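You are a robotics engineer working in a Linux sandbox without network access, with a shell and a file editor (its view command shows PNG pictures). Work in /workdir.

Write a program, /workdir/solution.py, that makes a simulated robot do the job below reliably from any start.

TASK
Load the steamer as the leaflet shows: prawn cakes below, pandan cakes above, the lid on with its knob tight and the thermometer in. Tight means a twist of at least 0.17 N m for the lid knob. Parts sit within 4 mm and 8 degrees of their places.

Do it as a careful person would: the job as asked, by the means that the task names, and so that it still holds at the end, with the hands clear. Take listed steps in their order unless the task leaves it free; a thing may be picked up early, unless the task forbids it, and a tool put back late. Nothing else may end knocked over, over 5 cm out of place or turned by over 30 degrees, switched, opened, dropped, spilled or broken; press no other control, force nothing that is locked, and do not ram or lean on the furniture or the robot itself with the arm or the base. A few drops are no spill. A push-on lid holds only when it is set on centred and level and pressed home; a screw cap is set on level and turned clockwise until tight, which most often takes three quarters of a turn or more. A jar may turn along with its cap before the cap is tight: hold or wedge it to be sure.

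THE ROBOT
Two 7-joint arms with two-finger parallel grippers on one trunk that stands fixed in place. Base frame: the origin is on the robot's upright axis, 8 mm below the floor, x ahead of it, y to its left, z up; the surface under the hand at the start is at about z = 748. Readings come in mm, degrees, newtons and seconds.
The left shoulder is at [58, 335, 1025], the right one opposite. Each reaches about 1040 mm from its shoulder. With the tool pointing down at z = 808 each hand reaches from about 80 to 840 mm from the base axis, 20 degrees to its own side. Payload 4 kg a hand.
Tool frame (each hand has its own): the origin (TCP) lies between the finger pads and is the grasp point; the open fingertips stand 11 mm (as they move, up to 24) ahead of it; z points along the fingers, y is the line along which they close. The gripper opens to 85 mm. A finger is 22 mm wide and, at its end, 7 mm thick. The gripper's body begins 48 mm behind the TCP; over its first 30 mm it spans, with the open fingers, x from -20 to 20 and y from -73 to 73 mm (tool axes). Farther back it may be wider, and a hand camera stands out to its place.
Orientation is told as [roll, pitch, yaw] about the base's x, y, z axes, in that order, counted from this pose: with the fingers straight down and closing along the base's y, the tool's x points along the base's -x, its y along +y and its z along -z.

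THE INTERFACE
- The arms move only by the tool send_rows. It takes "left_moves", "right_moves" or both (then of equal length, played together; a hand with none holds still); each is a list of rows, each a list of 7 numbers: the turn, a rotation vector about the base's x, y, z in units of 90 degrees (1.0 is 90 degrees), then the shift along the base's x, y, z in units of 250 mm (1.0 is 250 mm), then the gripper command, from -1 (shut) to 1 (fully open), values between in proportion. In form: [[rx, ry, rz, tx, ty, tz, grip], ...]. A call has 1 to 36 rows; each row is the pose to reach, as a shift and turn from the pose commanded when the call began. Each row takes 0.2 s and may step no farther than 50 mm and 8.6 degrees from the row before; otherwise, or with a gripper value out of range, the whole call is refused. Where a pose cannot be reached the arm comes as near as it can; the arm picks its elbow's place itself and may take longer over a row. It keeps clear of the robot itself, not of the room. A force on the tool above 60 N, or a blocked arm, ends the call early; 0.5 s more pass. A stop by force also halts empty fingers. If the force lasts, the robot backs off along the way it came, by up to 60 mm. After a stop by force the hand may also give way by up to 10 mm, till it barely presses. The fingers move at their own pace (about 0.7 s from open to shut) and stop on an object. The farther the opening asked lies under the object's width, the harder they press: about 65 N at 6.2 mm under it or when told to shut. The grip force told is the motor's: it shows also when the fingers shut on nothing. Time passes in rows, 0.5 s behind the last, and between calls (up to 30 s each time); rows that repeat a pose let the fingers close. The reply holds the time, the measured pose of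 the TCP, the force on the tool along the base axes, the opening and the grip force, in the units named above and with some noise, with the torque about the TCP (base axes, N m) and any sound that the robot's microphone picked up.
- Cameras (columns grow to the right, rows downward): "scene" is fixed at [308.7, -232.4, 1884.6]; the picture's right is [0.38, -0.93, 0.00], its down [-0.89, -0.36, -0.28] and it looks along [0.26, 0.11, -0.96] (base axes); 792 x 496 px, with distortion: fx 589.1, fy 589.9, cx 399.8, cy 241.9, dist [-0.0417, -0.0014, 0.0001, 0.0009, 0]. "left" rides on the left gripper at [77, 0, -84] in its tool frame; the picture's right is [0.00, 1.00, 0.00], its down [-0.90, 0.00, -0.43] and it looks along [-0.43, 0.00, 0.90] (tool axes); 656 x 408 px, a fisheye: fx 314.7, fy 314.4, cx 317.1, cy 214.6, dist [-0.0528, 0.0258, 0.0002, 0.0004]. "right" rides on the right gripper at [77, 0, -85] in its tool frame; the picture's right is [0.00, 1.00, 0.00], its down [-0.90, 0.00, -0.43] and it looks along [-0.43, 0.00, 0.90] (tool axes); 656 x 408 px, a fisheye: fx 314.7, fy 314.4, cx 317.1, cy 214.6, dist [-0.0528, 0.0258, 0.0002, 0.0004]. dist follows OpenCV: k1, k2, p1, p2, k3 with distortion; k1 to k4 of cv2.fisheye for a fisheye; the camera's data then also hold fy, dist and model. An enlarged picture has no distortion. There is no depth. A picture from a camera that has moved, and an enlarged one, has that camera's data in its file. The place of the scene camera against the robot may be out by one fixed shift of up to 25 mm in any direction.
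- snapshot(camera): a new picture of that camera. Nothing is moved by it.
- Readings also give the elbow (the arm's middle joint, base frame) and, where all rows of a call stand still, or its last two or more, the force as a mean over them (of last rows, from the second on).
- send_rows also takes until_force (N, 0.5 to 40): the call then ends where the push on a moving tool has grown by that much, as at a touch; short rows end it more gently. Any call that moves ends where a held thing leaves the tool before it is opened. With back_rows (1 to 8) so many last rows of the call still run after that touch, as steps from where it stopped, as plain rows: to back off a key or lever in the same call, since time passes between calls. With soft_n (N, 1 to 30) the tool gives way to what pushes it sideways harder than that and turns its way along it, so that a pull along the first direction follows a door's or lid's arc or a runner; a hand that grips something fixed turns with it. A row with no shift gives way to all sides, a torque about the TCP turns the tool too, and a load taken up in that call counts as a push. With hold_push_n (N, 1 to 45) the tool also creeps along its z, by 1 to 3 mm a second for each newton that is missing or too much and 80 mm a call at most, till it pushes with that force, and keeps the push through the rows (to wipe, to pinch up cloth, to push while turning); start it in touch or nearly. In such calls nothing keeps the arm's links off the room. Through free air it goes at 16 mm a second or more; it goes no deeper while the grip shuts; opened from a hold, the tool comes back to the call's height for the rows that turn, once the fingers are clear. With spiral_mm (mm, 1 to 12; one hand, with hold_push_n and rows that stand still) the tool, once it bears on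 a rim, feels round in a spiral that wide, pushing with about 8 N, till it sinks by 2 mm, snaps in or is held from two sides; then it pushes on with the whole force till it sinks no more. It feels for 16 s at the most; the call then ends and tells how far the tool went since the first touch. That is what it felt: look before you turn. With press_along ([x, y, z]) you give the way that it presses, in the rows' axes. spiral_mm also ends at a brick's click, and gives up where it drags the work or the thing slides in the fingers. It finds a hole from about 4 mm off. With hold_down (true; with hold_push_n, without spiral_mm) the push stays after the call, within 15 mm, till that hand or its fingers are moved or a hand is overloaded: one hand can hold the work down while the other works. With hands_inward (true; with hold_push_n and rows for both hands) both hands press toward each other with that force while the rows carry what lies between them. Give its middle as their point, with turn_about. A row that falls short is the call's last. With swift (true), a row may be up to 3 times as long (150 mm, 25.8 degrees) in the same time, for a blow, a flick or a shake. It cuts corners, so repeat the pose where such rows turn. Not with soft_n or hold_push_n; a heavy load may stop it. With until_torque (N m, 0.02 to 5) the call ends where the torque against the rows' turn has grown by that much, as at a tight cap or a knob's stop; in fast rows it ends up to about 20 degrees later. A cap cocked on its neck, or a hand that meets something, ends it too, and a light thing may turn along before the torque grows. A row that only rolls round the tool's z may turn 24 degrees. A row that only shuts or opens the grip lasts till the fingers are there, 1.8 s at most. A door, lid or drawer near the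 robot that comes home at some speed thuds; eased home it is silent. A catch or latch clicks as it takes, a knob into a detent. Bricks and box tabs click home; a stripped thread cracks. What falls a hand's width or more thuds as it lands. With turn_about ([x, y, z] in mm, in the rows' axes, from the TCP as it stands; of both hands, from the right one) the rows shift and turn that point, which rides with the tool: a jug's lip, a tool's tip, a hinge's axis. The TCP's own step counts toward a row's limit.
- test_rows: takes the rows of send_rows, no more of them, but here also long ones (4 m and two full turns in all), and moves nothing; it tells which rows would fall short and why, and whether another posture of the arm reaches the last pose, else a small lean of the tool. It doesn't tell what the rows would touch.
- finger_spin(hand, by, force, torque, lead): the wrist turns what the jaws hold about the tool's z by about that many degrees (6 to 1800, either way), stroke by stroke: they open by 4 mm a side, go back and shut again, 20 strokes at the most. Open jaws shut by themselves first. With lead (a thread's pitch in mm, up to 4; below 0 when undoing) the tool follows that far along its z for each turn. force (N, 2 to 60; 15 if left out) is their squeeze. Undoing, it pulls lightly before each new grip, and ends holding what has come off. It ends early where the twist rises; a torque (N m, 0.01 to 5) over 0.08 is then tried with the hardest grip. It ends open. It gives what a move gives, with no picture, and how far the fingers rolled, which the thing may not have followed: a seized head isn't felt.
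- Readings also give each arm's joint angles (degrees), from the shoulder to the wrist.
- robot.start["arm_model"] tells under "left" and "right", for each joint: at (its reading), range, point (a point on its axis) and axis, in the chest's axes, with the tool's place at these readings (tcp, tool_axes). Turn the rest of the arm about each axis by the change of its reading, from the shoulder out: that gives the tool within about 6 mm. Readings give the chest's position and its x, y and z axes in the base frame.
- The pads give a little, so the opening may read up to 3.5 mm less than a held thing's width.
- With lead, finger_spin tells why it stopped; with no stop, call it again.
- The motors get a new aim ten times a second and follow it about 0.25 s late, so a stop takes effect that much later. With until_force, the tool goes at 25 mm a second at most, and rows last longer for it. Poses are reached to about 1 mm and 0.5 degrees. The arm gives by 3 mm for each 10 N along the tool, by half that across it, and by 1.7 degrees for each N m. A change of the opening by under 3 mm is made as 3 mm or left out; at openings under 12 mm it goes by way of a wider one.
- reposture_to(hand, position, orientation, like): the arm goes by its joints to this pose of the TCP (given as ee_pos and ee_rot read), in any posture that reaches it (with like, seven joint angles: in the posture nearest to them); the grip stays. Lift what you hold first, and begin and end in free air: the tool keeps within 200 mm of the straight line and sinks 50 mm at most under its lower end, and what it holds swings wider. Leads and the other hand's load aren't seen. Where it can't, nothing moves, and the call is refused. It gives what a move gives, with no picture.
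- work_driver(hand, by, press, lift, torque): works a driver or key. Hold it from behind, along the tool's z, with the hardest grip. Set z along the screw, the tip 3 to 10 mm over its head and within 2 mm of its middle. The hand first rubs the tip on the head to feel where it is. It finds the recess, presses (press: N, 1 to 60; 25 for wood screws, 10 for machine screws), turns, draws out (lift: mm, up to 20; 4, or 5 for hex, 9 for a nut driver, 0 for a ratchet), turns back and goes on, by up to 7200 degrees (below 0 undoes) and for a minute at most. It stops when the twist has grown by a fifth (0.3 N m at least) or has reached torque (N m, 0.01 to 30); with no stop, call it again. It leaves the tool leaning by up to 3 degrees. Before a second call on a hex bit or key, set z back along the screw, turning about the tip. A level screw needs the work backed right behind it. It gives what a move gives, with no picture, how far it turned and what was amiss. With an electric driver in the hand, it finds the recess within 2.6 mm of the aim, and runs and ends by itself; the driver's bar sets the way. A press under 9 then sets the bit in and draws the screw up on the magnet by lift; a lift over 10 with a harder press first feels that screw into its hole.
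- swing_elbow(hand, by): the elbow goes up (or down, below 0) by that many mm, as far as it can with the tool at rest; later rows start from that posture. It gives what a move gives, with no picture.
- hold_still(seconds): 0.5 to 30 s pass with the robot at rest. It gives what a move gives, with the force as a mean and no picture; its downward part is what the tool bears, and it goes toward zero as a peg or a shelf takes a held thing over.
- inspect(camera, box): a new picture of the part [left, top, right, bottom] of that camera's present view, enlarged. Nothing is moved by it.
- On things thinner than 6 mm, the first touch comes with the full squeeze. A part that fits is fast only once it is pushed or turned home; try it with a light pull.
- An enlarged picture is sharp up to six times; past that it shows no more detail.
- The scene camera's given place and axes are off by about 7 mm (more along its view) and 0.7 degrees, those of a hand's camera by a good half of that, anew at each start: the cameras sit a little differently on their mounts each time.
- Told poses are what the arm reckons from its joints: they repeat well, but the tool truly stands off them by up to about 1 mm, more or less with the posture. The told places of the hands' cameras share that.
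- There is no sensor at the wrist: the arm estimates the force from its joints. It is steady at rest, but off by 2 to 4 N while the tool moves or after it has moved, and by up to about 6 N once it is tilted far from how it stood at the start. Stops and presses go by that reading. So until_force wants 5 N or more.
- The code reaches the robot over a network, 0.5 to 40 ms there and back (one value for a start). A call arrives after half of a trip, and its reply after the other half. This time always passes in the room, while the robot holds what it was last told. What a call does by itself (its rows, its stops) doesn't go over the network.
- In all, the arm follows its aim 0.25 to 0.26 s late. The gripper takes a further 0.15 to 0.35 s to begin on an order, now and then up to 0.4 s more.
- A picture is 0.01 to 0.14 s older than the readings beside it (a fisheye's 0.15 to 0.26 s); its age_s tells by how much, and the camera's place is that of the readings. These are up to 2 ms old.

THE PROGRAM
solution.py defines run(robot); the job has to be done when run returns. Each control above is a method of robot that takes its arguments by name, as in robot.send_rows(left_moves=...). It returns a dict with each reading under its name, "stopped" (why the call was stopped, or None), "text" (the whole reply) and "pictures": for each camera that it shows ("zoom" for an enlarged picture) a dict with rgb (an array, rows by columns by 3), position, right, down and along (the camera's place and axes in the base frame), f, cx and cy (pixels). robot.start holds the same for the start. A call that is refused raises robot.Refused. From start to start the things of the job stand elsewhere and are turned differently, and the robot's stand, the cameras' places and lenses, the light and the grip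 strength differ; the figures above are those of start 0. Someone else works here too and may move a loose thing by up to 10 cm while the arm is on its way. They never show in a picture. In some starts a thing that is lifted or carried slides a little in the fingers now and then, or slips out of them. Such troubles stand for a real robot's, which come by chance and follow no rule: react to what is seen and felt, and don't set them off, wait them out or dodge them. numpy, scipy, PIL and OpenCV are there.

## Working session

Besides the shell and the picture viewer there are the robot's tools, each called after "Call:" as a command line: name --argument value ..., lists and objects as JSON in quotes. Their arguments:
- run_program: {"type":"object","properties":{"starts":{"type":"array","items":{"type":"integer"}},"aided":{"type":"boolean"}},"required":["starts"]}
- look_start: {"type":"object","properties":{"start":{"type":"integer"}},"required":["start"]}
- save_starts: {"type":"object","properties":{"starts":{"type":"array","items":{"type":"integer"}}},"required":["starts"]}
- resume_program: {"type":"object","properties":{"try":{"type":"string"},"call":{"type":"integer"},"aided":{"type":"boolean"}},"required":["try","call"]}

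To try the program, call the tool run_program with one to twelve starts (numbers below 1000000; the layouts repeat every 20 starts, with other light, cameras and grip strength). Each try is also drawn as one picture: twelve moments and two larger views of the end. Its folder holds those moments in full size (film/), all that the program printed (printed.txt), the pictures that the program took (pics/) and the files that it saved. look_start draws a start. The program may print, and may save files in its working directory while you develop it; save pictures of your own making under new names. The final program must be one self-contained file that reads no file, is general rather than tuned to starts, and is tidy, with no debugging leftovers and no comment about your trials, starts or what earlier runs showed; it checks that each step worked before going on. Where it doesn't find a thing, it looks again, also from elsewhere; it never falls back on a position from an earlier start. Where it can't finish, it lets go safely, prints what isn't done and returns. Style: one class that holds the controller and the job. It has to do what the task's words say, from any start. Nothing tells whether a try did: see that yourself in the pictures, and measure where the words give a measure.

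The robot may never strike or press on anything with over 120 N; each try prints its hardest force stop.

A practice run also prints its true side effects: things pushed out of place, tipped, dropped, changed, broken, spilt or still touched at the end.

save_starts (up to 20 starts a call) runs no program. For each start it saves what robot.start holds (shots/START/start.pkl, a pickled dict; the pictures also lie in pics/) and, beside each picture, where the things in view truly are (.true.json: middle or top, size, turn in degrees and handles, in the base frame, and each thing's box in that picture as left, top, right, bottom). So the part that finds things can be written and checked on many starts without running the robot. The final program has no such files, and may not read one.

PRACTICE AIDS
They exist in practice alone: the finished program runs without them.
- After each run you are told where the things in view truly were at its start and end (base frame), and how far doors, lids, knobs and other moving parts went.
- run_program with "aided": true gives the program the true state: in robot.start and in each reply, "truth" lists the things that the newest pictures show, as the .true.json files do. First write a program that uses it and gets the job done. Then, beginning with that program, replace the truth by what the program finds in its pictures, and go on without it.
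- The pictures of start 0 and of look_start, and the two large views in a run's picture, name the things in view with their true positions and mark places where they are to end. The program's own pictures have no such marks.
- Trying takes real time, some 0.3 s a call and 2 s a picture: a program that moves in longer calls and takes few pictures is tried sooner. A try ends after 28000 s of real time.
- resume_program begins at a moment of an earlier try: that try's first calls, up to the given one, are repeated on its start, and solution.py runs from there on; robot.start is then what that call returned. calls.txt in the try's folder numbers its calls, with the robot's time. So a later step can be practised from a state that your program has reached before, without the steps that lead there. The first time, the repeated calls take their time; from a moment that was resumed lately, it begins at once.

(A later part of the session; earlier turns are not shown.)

```bash
cd /workdir/dev && wc -l p1.py p2.py p3.py && cat mk.sh && cat p1.py
```

```text
  376 p1.py
  302 p2.py
  866 p3.py
 1544 total
#!/bin/bash
# usage: mk.sh [LAST] [statefile]   or   mk.sh final
cd /workdir
cat dev/p1.py dev/p2.py dev/p3.py > dev/sol.py
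if [ "$1" = final ]; then cp dev/sol.py solution.py; else
cat dev/sol.py dev/h.py > solution.py
echo "LAST=${1:-99}" >> solution.py
if [ -n "$2" ]; then echo "RESUME='$(base64 -w0 $2)'" >> solution.py; python3 -c "import pickle;print('call',pickle.load(open('$2','rb'))[0])"; fi
fi
python3 -m py_compile solution.py && wc -l dev/sol.py
"""Loads the rice cake steamer: two tiers of cakes, the lid, its knob and the thermometer.

Lengths are in mm, angles in degrees, forces in N. A pose is a pair (position, axes).
Parts are found by fitting their outlines to the edges in the hand cameras' pictures.
"""
from collections import namedtuple
from contextlib import suppress
from functools import partial
from itertools import count, islice, product, takewhile

import cv2
import numpy as np
from scipy.ndimage import maximum_filter1d, uniform_filter1d
from scipy.optimize import least_squares, linear_sum_assignment
from scipy.spatial.distance import cdist
from scipy.spatial.transform import Rotation

X, Y, Z = UPRIGHT = np.eye(3)


# ---------------------------------------------------------------- geometry

def norm(v):
    return np.linalg.norm(v, axis=-1)


def unit(v):
    return v / (norm(v)[..., None] + 1e-12)


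def flat(v):
    return v * np.array([1.0, 1.0, 0.0])


def turn(vector):
    return Rotation.from_rotvec(np.array(vector, float), degrees=True).as_matrix()


def turn_of(axes):
    return Rotation.from_matrix(axes).as_rotvec(degrees=True)


def angle(a, b):
    return np.degrees(np.arccos(np.clip(unit(a) @ unit(b), -1, 1)))


def swing(a, b):
    """The rotation vector that takes direction a to direction b."""
    return unit(np.cross(a, b)) * angle(a, b)


def toward(degrees):
    a = np.radians(degrees)
    return np.stack([np.cos(a), np.sin(a), 0 * a], -1)


def bearing(v):
    return np.degrees(np.arctan2(v[1], v[0]))


def wrap(degrees, period=360):
    return (degrees + period / 2) % period - period / 2


# ---------------------------------------------------------------- the parts

# An upright part's frame stands at the middle of its foot; one that may lie any way has it in its widest piece.
# period: the turn after which it looks the same. edges: rows of a point and its tangent.
# grain: the pixel size at which to search for them. contour: gives the edges that depend on the eye's place.
# bulk: cylinders (x, y, top, radius) for the hands to keep clear of. rests: the heights and tilts at which it may lie.
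Shape = namedtuple("Shape", "radius height period edges grain bulk grip contour rests", defaults=[None, None, ()])
# Where the fingertips take a part (height, distance from its axis), and the openings to come, hold and let go with.
Grip = namedtuple("Grip", "height out wide firm loose")
Found = namedtuple("Found", "shape at axes score")


def tilt_of(part):
    return angle(part.axes[:, 2], Z)


def levelled(axes, up=Z):
    return turn(swing(axes[:, 2], up)) @ axes


def yaw_of(part):
    return bearing(levelled(part.axes)[:, 0])


def ring(radius, z, points, middle=0 * Z):
    a = np.arange(points) * 360 / points
    return np.hstack([middle + radius * toward(a) + Z * z, toward(a + 90)])


def line(a, b, points):
    return np.hstack([np.linspace(a, b, points), np.tile(unit(np.subtract(b, a)), (points, 1))])


def belly(eye, radius, z, bend, points):
    """The outline of a rounded underside: a tube of radius bend that runs round a ring."""
    rows = ring(radius, z, points)
    out, away = unit(flat(rows[:, :3])), eye - rows[:, :3]
    sight = (away * out).sum(1) + 1j * away[:, 2]
    slope = np.angle(sight) - np.sign(sight.imag) * np.arccos(np.minimum(bend / abs(sight), 1))
    rows[:, :3] += bend * (out * np.cos(slope)[:, None] + Z * np.sin(slope)[:, None])
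    return rows[slope < -0.1 * (eye[2] > z)]


def cup_contour(eye):
    cake = ring(21.1, 20, 24)
    at_rim = cake[:, :3] + (eye - cake[:, :3]) * 6 / (eye[2] - 20)
    return np.vstack([belly(eye, 12.4, 14.2, 11.1, 60), cake[norm(flat(at_rim)) < 20.5]])


def gauge_contour(eye):
    dial, stem, side = (17, -5, 6), (2, 6, 33), unit(np.cross(Z, eye))
    face = [ring(1.3, -7, 12), ring(14.75, -6, 48), ring(16, -6, 36)] if angle(eye, -Z) < 70 else []
    flanks = [line(s * r * side + Z * low, s * r * side + Z * high, (high - low) // 2)
              for r, low, high in (dial, stem) for s in (1, -1)]
    rows = unhidden(eye, [(17, -5), (17, 6), (2, 6), (2, 33)], np.vstack([ring(17, -5, 36), ring(17, 6, 36), *face, *flanks]))
    return rows[abs(rows[:, 3:] @ unit(eye)) < 0.96]


def unhidden(eye, profile, rows):
    """The edges that are not behind a round part with this profile of corners (radius, z)."""
    radii, heights = np.transpose(profile)
    way = rows[:, None, :3] + unit(eye - rows[:, None, :3]) * np.geomspace(1, 50, 16)[:, None]
    return rows[(norm(way[..., :2]) > np.interp(way[..., 2], heights, radii, 0, 0) - 0.1).all(1)]


def turned_contour(eye, profile, marks):
    """The outline of a round part from any side and the rings that mark it, in even steps as they are seen."""
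    radii, heights = np.transpose(profile)
    at_eye = radii[1:] + np.diff(radii) / np.diff(heights) * (eye[2] - heights[1:])
    facing = np.degrees(np.arccos(np.clip(at_eye / (norm(eye[:2]) + 1e-9), -1, 1)))
    rows = [ring(r, z, int(6 * r)) for r, z in marks]
    for (r, z), below, above in zip(profile[1:], facing, facing[1:]):
        corner = ring(r, z, int(6 * r))
        around = angle(flat(corner[:, :3]), flat(eye))
        rows.append(corner[(around < below) != (around < above)])
    for k, side in product(np.flatnonzero(facing % 180), (1, -1)):
        a, b = (r * toward(bearing(eye) + side * facing[k]) + Z * z for r, z in profile[k:k + 2])
        rows.append(line(a, b, int(norm(b - a))))
    rows = np.vstack(rows)
    lengths = np.cumsum(norm(np.cross(rows[:, 3:], unit(eye))))
    return unhidden(eye, profile, rows[np.diff(lengths // 2.5, prepend=0) > 0])


def fallen(shape, profile, marks, tilts):
    """A round part that may lie at any of these tilts."""
    rests = [((np.array(profile) @ toward(tilt - 90)[:2]).max(), tilt) for tilt in tilts]
    contour = partial(turned_contour, profile=profile, marks=[profile[0], profile[-1], *marks])
    return Shape(shape.radius, profile[0][1], 12, np.zeros((0, 6)), 0.65, [(0, 0, 0, shape.radius)], shape.grip, contour, rests)


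HOLES = 53 * toward(54 + 72 * np.arange(5))
VENTS = [r * toward(a + 72 * k) for k in range(5)
         for r, a in ((20, 0), (20, 36), (40, 18), (52, 18), (64, 18), (76, 13.42), (76, 22.58))]
HANDLE = np.vstack([line([-14, y, 53], [14, y, 53], 8) for y in (116.3, 125.3)]
                   + [line([s * x, 103, 53], [s * (x - 1.1), 113, 53], 8) for x in (20.7, 29.7) for s in (1, -1)])
BOARD = np.array([[0, 210, 0], [0, -210, 0], [134, -210, 265], [134, 210, 265]], float)
GROMMET = np.array([56.0, 0, 35])
LEVELS = np.array([0, 68, 106, 144])
NESTING, PLATE, CUP_SEAT, KNOB_SEAT = 8, 12.5, 7.5, 44.5
THREAD_TURNS, THREAD_PITCH = 4, 1.0

POT = Shape(97, 76, 180, np.vstack([ring(92.9, 76, 50), ring(95.1, 76, 50), HANDLE, HANDLE * [1, -1, 1, 1, -1, 1]]), 0.8,
            [(0, 0, 76, 97), (0, 100, 58, 30), (0, -100, 58, 30)])
TIER = Shape(97, 46, 72, np.vstack([ring(92.9, 46, 50), ring(95.1, 46, 50)] + [ring(17, PLATE, 24, hole) for hole in HOLES]
                                   + [ring(1.8, PLATE, 4, vent) for vent in VENTS]), 0.8,
             [(0, 0, 46, 97)], Grip(24, 94, 25, 0, 20))
CUP = Shape(24, 26, 12, np.vstack([ring(23.35, 26, 60), ring(21.75, 26, 48)]), 0.3,
            [(0, 0, 26, 24)], Grip(14.5, 0, 62, 45, 54), cup_contour)
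LID = Shape(96, 52, 360, np.vstack([ring(95.6, 9, 50), ring(89.4, 9, 50), ring(9.9, 40, 24), ring(7.9, 0, 24, GROMMET)]), 0.8,
            [(0, 0, 10, 96), (0, 0, 22, 80), (0, 0, 52, 10), (*GROMMET, 8)], Grip(25.5, 0, 45, 0, 40))
KNOBBED_LID = LID._replace(edges=np.vstack([LID.edges[LID.edges[:, 2] < 40], ring(15.9, 66, 36)]), bulk=LID.bulk + [(0, 0, 69, 18)])
KNOB = Shape(18, 24, 12, ring(15.9, 24, 60), 0.3, [(0, 0, 24, 18)], Grip(9, 0, 50, 30, 48),
             partial(belly, radius=16.8, z=12.2, bend=0, points=28))
GAUGE = Shape(17, 36, 12, np.zeros((0, 6)), 0.7, [(0, 0, 0, 17)], Grip(0, 0, 46, 28, 42), gauge_contour,
              [(6, 0), (40, 180), (16.2, 90), (17.3, 118)])
FALLEN_CUP = fallen(CUP, [(15.5, -20), (15.5, -14.1), (19.6, -14), (22.9, -10.6), (23.6, -4.4), (23.6, 6)],
                    [(13.4, -20), (22, 6)], np.linspace(0, 180, 14))
FALLEN_KNOB = fallen(KNOB, [(11, -18), (11, -11), (17, -6), (17, 4), (16, 6)], [], range(60, 181, 15))
LEAFLET = Shape(210, 265, 360, np.vstack([line(BOARD[k - 1], BOARD[k], 30) for k in range(4)]), 3,
                [(x, y, min(2 * x, 265), 14) for x in range(10, 200, 20) for y in range(-200, 201, 20)])

SLIDE, SLIDE_TURN, SHIFT, SHIFT_TILT, FREE = [0, 1], [0, 1, 5], [0, 1, 2], [0, 1, 2, 3, 4], [0, 1, 2, 3, 4, 5]


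# ---------------------------------------------------------------- pictures

def fisheye_stretch(pic, off_axis):
    return 1 + sum(k * off_axis ** (2 * i + 2) for i, k in enumerate(pic["dist"]))


def project(pic, points):
    """Pixels of points, as complex numbers: column + i row."""
    d = points - pic["position"]
    side, depth = d @ pic["right"] + 1j * (d @ pic["down"]), d @ pic["along"]
    if pic.get("model") == "fisheye":
        off_axis = np.arctan2(abs(side), depth)
        side = side / (abs(side) + 1e-9) * off_axis * fisheye_stretch(pic, off_axis)
    else:
        side = side / np.maximum(depth, 1)
    return pic["cx"] + pic["f"] * side.real + 1j * (pic["cy"] + pic.get("fy", pic["f"]) * side.imag)


def ray(pic, pixel):
    side = (pixel.real - pic["cx"]) / pic["f"] + 1j * (pixel.imag - pic["cy"]) / pic.get("fy", pic["f"])
    if pic.get("model") == "fisheye":
        off_axis = abs(side)
        for _ in range(6):
            off_axis = abs(side) / fisheye_stretch(pic, off_axis)
        side *= np.tan(off_axis) / (abs(side) + 1e-9)
    return unit(pic["along"] + side.real * pic["right"] + side.imag * pic["down"])


def sample(image, pixels):
    pixels = np.atleast_2d(pixels)
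    return cv2.remap(image, np.float32(pixels.real), np.float32(pixels.imag), cv2.INTER_LINEAR)


def in_sight(pic, points):
    """Whether points lie in the picture and are not behind the fingers of the hand that took it."""
    pixels = project(pic, points)
    rows, columns = pic["rgb"].shape[:2]
    seen = (abs(pixels.real - columns / 2) < columns / 2 - 4) & (abs(pixels.imag - rows / 2) < rows / 2 - 4)
    seen &= unit(points - pic["position"]) @ pic["along"] > 0.53
    tcp, axes, opening = pic["hand"]
    eye, local = (pic["position"] - tcp) @ axes, (points - tcp) @ axes
    for x in (11, 0, -11):
        share = (eye[0] - x) / np.maximum(eye[0] - local[..., 0], 1)
        y, z = (eye[k] + share * (local[..., k] - eye[k]) for k in (1, 2))
        finger = (abs(abs(y) - opening / 2 - 7) < 8.5) & (z < fingertip(opening) + 2)
        seen &= (share > 1) | ~(finger | (z < -8) & (abs(y) > opening / 2 + z + 8))
    return seen


def fingertip(opening):
    return np.interp(opening, [0, 34, 48, 70, 85], [24, 22.5, 20.5, 16, 11])


def edge_field(rgb):
    """Squared step in log brightness at each pixel, with twice the direction across the edge as its phase."""
    light = cv2.GaussianBlur(np.log(np.float32(rgb) + 12), (0, 0), 0.9)
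    slope = cv2.Sobel(light, -1, 1, 0) + 1j * cv2.Sobel(light, -1, 0, 1)
    return (slope * slope).mean(2) / 6


def edges_at(pic, shrink):
    if shrink not in pic:
        pic[shrink] = edge_field(cv2.resize(pic["rgb"], None, fx=1 / shrink, fy=1 / shrink, interpolation=cv2.INTER_AREA))
    return pic[shrink]


def shrink_for(pic, at, grain):
    """By how much to shrink the picture for pixels of about that many mm."""
    return max(1, round(grain * pic["f"] / norm(at - pic["position"])))


def outline(pic, shape, at, axes):
    """The visible edge points of a part, their pixels, and the directions across the edges."""
    rows = np.vstack([shape.edges, shape.contour((pic["position"] - at) @ axes)]) if shape.contour else shape.edges
    points, tangents = at + rows[:, :3] @ axes.T, rows[:, 3:] @ axes.T
    seen = in_sight(pic, points)
    pixels = project(pic, points[seen])
    along = project(pic, points[seen] + 0.1 * tangents[seen]) - pixels
    return points[seen], pixels, 1j * along / (abs(along) + 1e-12), len(points)


def shares(across, total):
    """How much each visible outline point counts: all directions alike, so that wood grain matches nothing."""
    weights = 1.01 - (across ** 2 * np.conj(across ** 2).mean()).real
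    return weights / weights.sum() * min(1, 2 * len(across) / total)


def search(pic, shape, poses, span, plane=Z):
    """For each pose, the place within span of it, in the given plane, where the outline matches best."""
    shrink = shrink_for(pic, poses[0][0], shape.grain)
    reach = int(span * pic["f"] / norm(poses[0][0] - pic["position"]) / shrink) + 1
    field = edges_at(pic, shrink)
    field = np.pad(field / (abs(field) + 0.015), reach + 1)
    windows = np.lib.stride_tricks.sliding_window_view(field, (2 * reach + 1,) * 2)
    results = []
    for at, axes in poses:
        points, pixels, across, total = outline(pic, shape, at, axes)
        if len(points) > 8:
            small = (pixels + 0.5 + 0.5j) / shrink
            patches = windows[small.imag.astype(int) + 1, small.real.astype(int) + 1]
            votes = np.tensordot(np.conj(across) ** 2 * shares(across, total), patches, 1).real
            row, column = np.unravel_index(votes.argmax(), votes.shape)
            middle = points.mean(0)
            sight = ray(pic, project(pic, middle) + shrink * (column - reach + 1j * (row - reach)))
            moved = pic["position"] + sight * ((middle - pic["position"]) @ plane) / (sight @ plane)
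            results.append(Found(shape, at + moved - middle, axes, votes.max()))
    return sorted(results, key=lambda f: -f.score)


def edges_across(pic, pixels, across, shrink):
    """The edge field at these pixels, turned so that an edge of the expected direction is real and positive."""
    field, spots = edges_at(pic, shrink), (pixels + 0.5 + 0.5j) / shrink - 0.5 - 0.5j
    return (sample(field.real, spots) + 1j * sample(field.imag, spots)) * np.conj(across) ** 2


def nearest_edges(pic, pixels, across, shrink):
    """How far across each outline point the likeliest edge lies, in pixels, and how clear it is (0 to 1)."""
    steps = np.arange(-4, 4.1, 0.5)
    values = edges_across(pic, pixels[:, None] + across[:, None] * steps, across[:, None], shrink)
    strength = np.sqrt(np.maximum(2 * values.real - abs(values), 0))
    before, here, after = strength[:, :-4], strength[:, 2:-2], strength[:, 4:]
    peak = (here >= strength[:, 1:-3]) & (here >= strength[:, 3:-1])
    clear = peak * here / (here + 0.06)
    best = (clear * np.exp(-steps[2:-2] ** 2 / 12)).argmax(1)
    before, here, after, clear = (v[np.arange(len(best)), best] for v in (before, here, after, clear))
    between = np.clip((after - before) / (4 * here - 2 * before - 2 * after + 1e-6), -0.5, 0.5)
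    return shrink * (steps[2:-2][best] + between), clear


def agreement(pic, shape, at, axes):
    """How well a part's outline agrees with the picture's edges: near 1 when it is there, near 0 when not."""
    _, pixels, across, total = outline(pic, shape, at, axes)
    if len(pixels) < 8:
        return 0
    values = edges_across(pic, pixels, across, shrink_for(pic, at, shape.grain / 2))[0]
    return (values.real / (abs(values) + 0.005)) @ shares(across, total)


def refine(pics, shape, at, axes, free, frame=UPRIGHT):
    """Moves a part's outline onto the edges; free lists which of the frame's three shifts and three turns may change."""
    for grain in shape.grain / np.repeat([1, 2, 4], 4):
        matrix, pull = 0.02 * np.eye(len(free)), np.zeros(len(free))
        for pic in pics:
            points, pixels, across, _ = outline(pic, shape, at, axes)
            if len(points) < 8:
                continue
            shrink, size = shrink_for(pic, at, grain), norm(at - pic["position"]) / pic["f"]
            gap, clear = nearest_edges(pic, pixels, across, shrink)
            nudges = [frame[:, k] if k < 3 else np.radians(np.cross(frame[:, k - 3], points - at)) for k in free]
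            slopes = size * np.array([((project(pic, points + n) - pixels) / across).real for n in nudges])
            weighted = slopes * clear / (1 + (gap / shrink / 1.5) ** 4)
            matrix, pull = matrix + weighted @ slopes.T, pull + weighted @ gap * size
        step = np.zeros(6)
        step[free] = np.linalg.solve(matrix, pull)
        at, axes = at + frame @ step[:3], turn(frame @ step[3:]) @ axes
    return Found(shape, at, axes, np.mean([agreement(pic, shape, at, axes) for pic in pics]))


def fit(pic, shape, poses, span, free, frame=UPRIGHT, tries=1):
    """The best fit of a part near any of these poses."""
    fits = [refine([pic], shape, f.at, f.axes, free, frame) for f in search(pic, shape, poses, span, frame[:, 2])[:tries]]
    return max(fits, key=lambda f: f.score, default=Found(shape, *poses[0], 0))


def plan_view(pic, z, grain):
    """The picture laid onto the level z, the point under each of its pixels, and which of them are seen."""
    steps = np.arange(-1.3, 1.3, grain / (pic["position"][2] - z)) * (pic["position"][2] - z)
    points = flat(pic["position"]) + Z * z + X * steps[None, :, None] + Y * steps[:, None, None]
    return sample(pic["rgb"], project(pic, points)), points, in_sight(pic, points)


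def peaks(votes, points, apart, least):
    top = (votes == cv2.dilate(votes, np.ones((int(apart),) * 2))) & (votes > least)
    return points[top][np.argsort(-votes[top])]


def circles(pic, radius, z, least):
    """Middles of level circles of that radius at that height, the clearest first."""
    grain = 1.2 if radius < 50 else 2.5
    view, points, seen = plan_view(pic, z, grain)
    field = edge_field(view) * seen
    field /= abs(field) + 0.03
    steps = np.arange(-int(radius / grain) - 3, int(radius / grain) + 4)
    spokes = steps[None, :] + 1j * steps[:, None]
    mask = np.exp(-(abs(spokes) - radius / grain) ** 2 + 2j * np.angle(spokes))
    mask /= abs(mask).sum()
    votes = cv2.filter2D(field.real, -1, mask.real) + cv2.filter2D(field.imag, -1, mask.imag)
    return peaks(votes, points, radius / grain, least)
```

```bash
cd /workdir/dev && cat p2.py
```

```text
# ---------------------------------------------------------------- finding the parts

def colour(pic, points):
    return np.log(sample(pic["rgb"], project(pic, points))[0] + 8.0)


def ring_colours(pic, part, *rings):
    return colour(pic, part.at + np.vstack([ring(r, z, 24) for r, z in rings])[:, :3] @ part.axes.T)


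def flavour_of(pic, cup):
    """Both kinds have a topping that is redder than the cake; a pandan cake is green."""
    cake = ring_colours(pic, cup, (15, 20.5), (18, 22))
    topping = ring_colours(pic, cup, (4, 23), (7, 23), (8.5, 23)).mean(0) - np.median(cake, 0)
    if topping @ [1, -1, 0] > 0.08:
        return "pandan" if np.percentile(cake @ [-1, 2, -1], 80) - topping @ [0, 1, -1] > 0.27 else "prawn"


def tilts(most, step):
    """Axes that lean toward all sides, about that step apart."""
    return [UPRIGHT] + [turn(tilt * toward(a))
                        for tilt in range(step, most + 1, step) for a in np.arange(0, 360, 60 * step / tilt)]


def leaning(at, radius, steepest):
    """Poses around this point at which a disc has its lowest edge at the point's height."""
    offsets = (0, 75, -75, 150, -150)
    return [(at + [x, y, radius * norm(axes[:2, 2])], axes) for x, y, axes in product(offsets, offsets, tilts(steepest, 4))]


def lying(at, rests):
    return [(at + Z * z, turn(Z * a) @ turn(Y * tilt))
            for z, tilt in rests for a in np.arange(0, 360, 8 / max(toward(tilt)[1], 0.02))]


def looks_right(pic, part):
    """A cup that is open toward the camera shows its topping, and the knob is darker than what is around it."""
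    if part.shape is FALLEN_CUP:
        turned_away = angle(part.axes[:, 2], pic["position"] - part.at) > 70
        return turned_away or bool(flavour_of(pic, part._replace(at=foot_of(part))))
    middle = part._replace(at=part.at + Z * 24 * (part.shape is KNOB), axes=UPRIGHT)
    top, around = (ring_colours(pic, middle, rim)[:, 0] for rim in ((12, 0), (35, -24)))
    return np.percentile(top, 25) < np.median(around)


def foot_of(fallen):
    return fallen.at + fallen.shape.height * fallen.axes[:, 2]


def locate(pic, shape, at, span, free):
    """A part that rests near this place, however it is turned."""
    if shape is GAUGE:
        return fit(pic, shape, lying(at, shape.rests), span, SLIDE_TURN, tries=6)
    if shape.radius < 50:
        fits = [fit(pic, shape, lying(at, [rest]), span, free, tries=2) for rest in shape.rests]
        fits = fits or [fit(pic, shape, [(at, UPRIGHT)], span, SLIDE)]
        return max((f._replace(score=f.score * looks_right(pic, f)) for f in fits), key=lambda f: f.score)
    heights = range(-24, 25, 3) if free is FREE else [0]
    return fit_turned(pic, shape, [(at + Z * z, UPRIGHT) for z in heights], span, free)


def is_lid(shape):
    return shape is LID or shape is KNOBBED_LID


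def fit_turned(pic, shape, poses, span, free):
    """The best fit of a large part near any of these poses, at any turn about its own axis."""
    if is_lid(shape):
        poses = [(at, tilt @ axes) for at, axes in poses for tilt in tilts(9 * (free is FREE), 3)]
        lid = fit(pic, shape, poses, span, free[:-1], tries=12)
        red = colour(pic, lid.at + ring(56, 34, 360)[:, :3] @ lid.axes.T) @ [1, -1, 0]
        red = uniform_filter1d(red, 15, mode="wrap")
        lid = refine([pic], shape, lid.at, lid.axes @ turn(Z * red.argmax()), free)
        return lid._replace(score=lid.score * (red.max() - np.median(red) > 0.3))
    turns = range(0, shape.period, 1 if shape is POT else 3)
    return fit(pic, shape, [(at, axes @ turn(Z * a)) for at, axes in poses for a in turns], span, free, tries=6)


def distinct(fits, apart):
    """The fits, best first, without those that repeat a better one."""
    kept = []
    for found in sorted(fits, key=lambda f: -f.score):
        if all(norm(flat(found.at - f.at)) + angle(found.axes[:, 2], f.axes[:, 2]) > apart for f in kept):
            kept.append(found)
            yield found


def locate_askew(pic, shape, poses):
    """A tier or lid that lies roughly at one of these poses and faces the camera. Its rings are sought first."""
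    concentric = np.isclose((shape.edges[:, :3] * shape.edges[:, 3:]).sum(1), 0)
    rings = shape._replace(edges=shape.edges[concentric][::2], grain=2.7)
    rough = search(pic, rings, [(at, axes) for at, axes in poses if angle(axes[:, 2], pic["position"] - at) < 58], 45)
    fits = [refine([pic], rings._replace(grain=1.6), f.at, f.axes, SHIFT_TILT) for f in islice(distinct(rough, 8), 50)]
    return fit_turned(pic, shape, [(f.at, f.axes) for f in fits] or poses[:1], 4, FREE)


def triangulate(pics, part):
    """A part that was found in the first picture, fitted to all of them."""
    sight = unit(part.at - pics[0]["position"])
    return max((refine(pics, part.shape, part.at + d * sight, part.axes, FREE) for d in range(-8, 9, 4)), key=lambda f: f.score)


def in_fingers(pic, part):
    """A held part as the picture shows it. It counts as slid only where that fits clearly better."""
    tcp, axes, _ = pic["hand"]
    pads, fits = tcp + 14 * axes[:, 2], []
    twists, free = (range(-4, 5, 2), FREE) if part.shape is TIER else ([0], SHIFT_TILT if part.shape is LID else SHIFT + [4])
    for nods, slides, span in (([0], (0, -1.5, 1.5), 2.5), (range(-15, 16, 3), range(-6, 10, 3), 8)):
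        pivots = turn([nod * axes[:, 1] + twist * axes[:, 2] for nod, twist in product(nods, twists)])
        poses = [(pads + pivot @ (part.at - pads) + slide * axes[:, 2], pivot @ part.axes) for pivot, slide in product(pivots, slides)]
        fits.append(fit(pic, part.shape, poses, span, free, axes, tries=6))
    return max(fits, key=lambda f: f.score - 0.008 * (angle(f.axes[:, 2], part.axes[:, 2]) + norm(f.at - part.at)))


def cup_in_hole(pic, place):
    """The cup at this place, which leans markedly if it has caught on the hole's edge."""
    poses = [(place + Z * (17 + z) - 17 * axes[:, 2], axes) for axes in tilts(40, 5) for z in (0, 3)]
    level, caught = (fit(pic, CUP, some, 9, SHIFT_TILT, tries=8) for some in (poses[:1], poses))
    return max([level] + [caught] * int(tilt_of(caught) > 9), key=lambda f: f.score - 0.004 * tilt_of(f))


def seated(pic, place):
    cup = cup_in_hole(pic, place)
    return cup.score > 0.4 and norm(flat(cup.at - place)) < 4 and tilt_of(cup) < 5 and bool(flavour_of(pic, cup))


def strays_in(tier, above, aslant):
    """The cups that two pictures show in a tier, however they lie: first those on its plate, then those on others."""
    holes = HOLES @ tier.axes.T
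    caught = [cup_in_hole(aslant, place) for place in tier.at + holes + Z * CUP_SEAT]
    caught = [cup._replace(shape=FALLEN_CUP, at=cup.at - FALLEN_CUP.height * cup.axes[:, 2]) for cup in caught]
    for height in (PLATE, PLATE + 18):
        spots = tier.at + Z * height + np.vstack([holes, -holes, 0 * Z])
        cups = caught + [locate(above, FALLEN_CUP, spot, 24, FREE) for spot in spots]
        cups = [triangulate([above, aslant], cup) for cup in cups]
        yield from sorted((cup for cup in cups if cup.score > 0.55), key=lambda f: -f.score)


def clutter_in(pic, z):
    """Points at which the picture shows something on the table, and the middles of small things."""
    view, points, seen = plan_view(pic, z + 15, 1.5)
    field = edge_field(view) * cv2.erode(np.uint8(seen), np.ones((7, 7)))
    strong = cv2.blur(np.float32(abs(field) > 0.06), (4, 4))[::4, ::4] > 0.2
    field /= abs(field) + 0.06
    total, real, imaginary = (cv2.GaussianBlur(v, (0, 0), 9) for v in (abs(field), field.real, field.imag))
    return points[::4, ::4][strong], peaks(total - np.hypot(real, imaginary), points, 35, 0.07)


def candidates(pic, shape, z):
    """Places on the table at which the picture may show this part."""
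    if shape is GAUGE:
        return clutter_in(pic, z)[1] - Z * 15
    if shape.rests:
        return circles(pic, shape.radius - 0.7, z + 14, 0.25) - Z * 14
    radius, _, rim = shape.edges[0, :3]
    return circles(pic, radius + 0.7, z + rim, 0.3)[:4 if radius > 50 else 40] - Z * rim


def leaflets_in(pics, pot):
    """The leaflets that stand at the back of the table."""
    fits = []
    for pic in pics:
        poses = [(np.array([pot[0] + x, pic["position"][1] + y, pot[2]]), turn(Z * a))
                 for x, y, a in product((180, 270), range(-420, 421, 70), range(-8, 9, 2))]
        fits += [refine(pics, LEAFLET, f.at, f.axes, SLIDE_TURN) for f in search(pic, LEAFLET, poses, 70)[:6]]
    return distinct([f for f in fits if f.score * len(pics) > 0.8], 600)


def camera_at(pic, at, axes):
    return {**pic, "position": at, "right": axes[:, 0], "down": axes[:, 1], "along": axes[:, 2]}


def remounted(pic, error):
    """The picture with its camera shifted and turned in its own axes."""
    axes = np.column_stack([pic["right"], pic["down"], pic["along"]])
    return camera_at(pic, pic["position"] + axes @ error[:3], axes @ turn(error[3:6]))


def mount_errors(series):
    """From each camera's views of a tier: how the cameras sit, the table's height, and the misfit that is left."""
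    def holes(at, axes):
        return at + (HOLES + Z * PLATE) @ axes.T

    def misfit(x):
        errors = []
        for views, own in zip(series, x[1:].reshape(-1, 9)):
            true = holes([own[6], own[7], x[0]], turn(Z * own[8]))
            errors.append(own[:6] * np.repeat([0.3 / 4, 0.3 / 0.4], 3))
            for pic, tier in views:
                gaps = project(remounted(pic, own), true) - project(pic, holes(tier.at, tier.axes))
                errors.append(np.r_[gaps.real, gaps.imag] * norm(tier.at - pic["position"]) / pic["f"])
        return np.concatenate(errors)

    tiers = [views[0][1] for views in series]
    guess = [[0] * 6 + [*tier.at[:2], yaw_of(tier)] for tier in tiers]
    best = least_squares(misfit, np.r_[tiers[0].at[2], np.ravel(guess)])
    return best.x[1:].reshape(-1, 9)[:, :6], best.x[0], best.fun.std()


# ---------------------------------------------------------------- the arms

SIDE = {"left": 1, "right": -1}
OTHER = {"left": "right", "right": "left"}
SHOULDER = {hand: np.array([58.0, 335 * side, 1025]) for hand, side in SIDE.items()}
EYE, EYE_AXES = np.array([77.0, 0, -84]), turn(Y * -25.5) @ turn(Z * 90)
ASLANT = (-5, 50)                                 # leans of the hand at which the camera looks down at a slant
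HOME_JOINTS = [0, 20, 0, 85, 0, 75, 0]
# Spots to look down on (x, and y from the pot toward the hand's side), with the camera's heading toward that side.
VANTAGES = {"left": [(650, 260, 0), (440, 290, 80), (400, 100, 0)],
            "right": [(660, 240, 0), (720, 480, 0), (440, 470, 80), (400, 220, 0)]}


def tool(heading, lean=0.0):
    """Tool axes with the camera on the heading's side and the wrist leaning away from that side."""
    return turn(Z * heading) @ turn(Y * -lean) @ np.diag([1.0, -1.0, -1.0])


def coordinates(at, axes, near):
    """A tool pose as position, swing from straight down, and the heading that is nearest to the given one."""
    lean = swing(-Z, axes[:, 2])
    return np.r_[at, lean, near + wrap(bearing(turn(-lean) @ axes[:, 0]) - near)]


def pose_at(stop):
    return stop[:3].copy(), turn(stop[3:6]) @ tool(stop[6])


def steps(a, b, shift, twist):
    change = b - a
    rows = max(norm(change[:3]) / shift, (norm(change[3:6]) + abs(change[6])) / twist, 1)
    return list(np.linspace(a, b, int(np.ceil(rows)) + 1)[1:])


def wrist_of(hand, at, axes):
    return at - 310 * axes[:, 2] - SHOULDER[hand]


def overreach(hand, at, axes):
    """The level shift by which a pose lies beyond the arm's reach."""
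    wrist = wrist_of(hand, at, axes)
    return unit(flat(wrist)) * max(0, norm(flat(wrist)) - np.sqrt(720 ** 2 - wrist[2] ** 2))


def excess(value, limit, scale):
    return (max(value - limit, 0) / scale) ** 2


def strain(hand, at, axes):
    """How awkward a pose is for the arm with its elbow up; about 100 at the end of its reach or of a joint."""
    wrist = wrist_of(hand, at, axes)
    reach = norm(wrist)
    fold = np.degrees(np.arccos(min(reach / 820, 1)))
    forearm = turn(unit(np.cross(Z, wrist)) * fold) @ unit(wrist)
    bend, roll = angle(forearm, axes[:, 2]), abs(bearing(forearm @ axes))
    twist = angle(np.cross(Z, wrist), np.cross(forearm, axes[:, 2]))
    elbow_out = -axes[1, 2] * (hand == "left")    # pointing right swings that elbow toward the furniture
    return (excess(reach, 690, 3) + excess(300, reach, 5) + excess(fold + 8, angle(Z, wrist), 2.5)
            + excess(bend, 102, 1.5) + excess(25, bend, 2.5) + excess(twist, 80, 6)
            + excess(roll, 0, 60) + excess(roll, 125, 4) + excess(elbow_out, 0.4, 0.025))


def hand_points(opening):
    """Points on the hand in tool axes, each with the room that it needs; those on the fingers need none."""
    tip, half = fingertip(opening), opening / 2
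    rows = [(x, half + y, tip - z, 0) for x in (-11, 0, 11) for y, z in ((0, 0), (7, 0), (14, 8), (14, 20), (17, 32))]
    rows += [(x, y, z, 4) for x in (-16, 16) for y, z in ((half + 24, tip - 45), (66, -55), (66, -100))]
    rows += [(97, 15, -91, 6), (70, 15, -75, 6), (-55, 25, -90, 6), (85, 50, -145, 10), (105, 45, -200, 10)]
    rows += [(x, -y, z, room) for x, y, z, room in rows]
    line_of_sight = [(25, 0, -18, 1), (48, 0, -47, 1)]
    return np.array(rows + line_of_sight + [(0, 0, -150, 50), (0, 0, -230, 58), (0, 0, -310, 70)])


def gaps_to(points, cylinders, side=1):
    """How far points are from each cylinder; with side -1, from its wall as seen from within."""
    across = cdist(points[:, :2], cylinders[:, :2]) - cylinders[:, 3]
    return np.maximum(side * across, points[:, 2:3] - cylinders[:, 2])


def alike(pose, other):
    """Whether two tool poses put the fingers at much the same places."""
    return norm(pose[0] - other[0]) < 15 and (abs((pose[1] * other[1]).sum(0)) > 0.98).all()


def upward(axes):
    """The steepest way up that keeps a part between the fingers, per mm of rise."""
    up = Z - axes[2, 1] * axes[:, 1]
    return up / up[2]


def grip_pose(shape, at, heading, lean=0, side=1, up=Z):
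    """The tool pose that holds a part which stands at this place, its axis pointing that way."""
    axes, tilt = tool(heading, lean), turn(swing(Z, up))
    pads = side * shape.grip.out * axes[:, 1] + Z * (shape.grip.height + 8 + 9 * abs(axes[2, 0]))
    return at + tilt @ (pads - (fingertip(shape.grip.loose - 10) - 8) * axes[:, 2]), tilt @ axes


def fork_pose(lid, yaw):
    """The tool pose that has the lid's grommet between the fingertips, with the hand leaning away from the knob."""
    axes = tool(yaw, -55)
    return lid + turn(Z * yaw) @ (GROMMET - [1.5, 0, 10]) - axes @ [11, 0, fingertip(18)], axes
```

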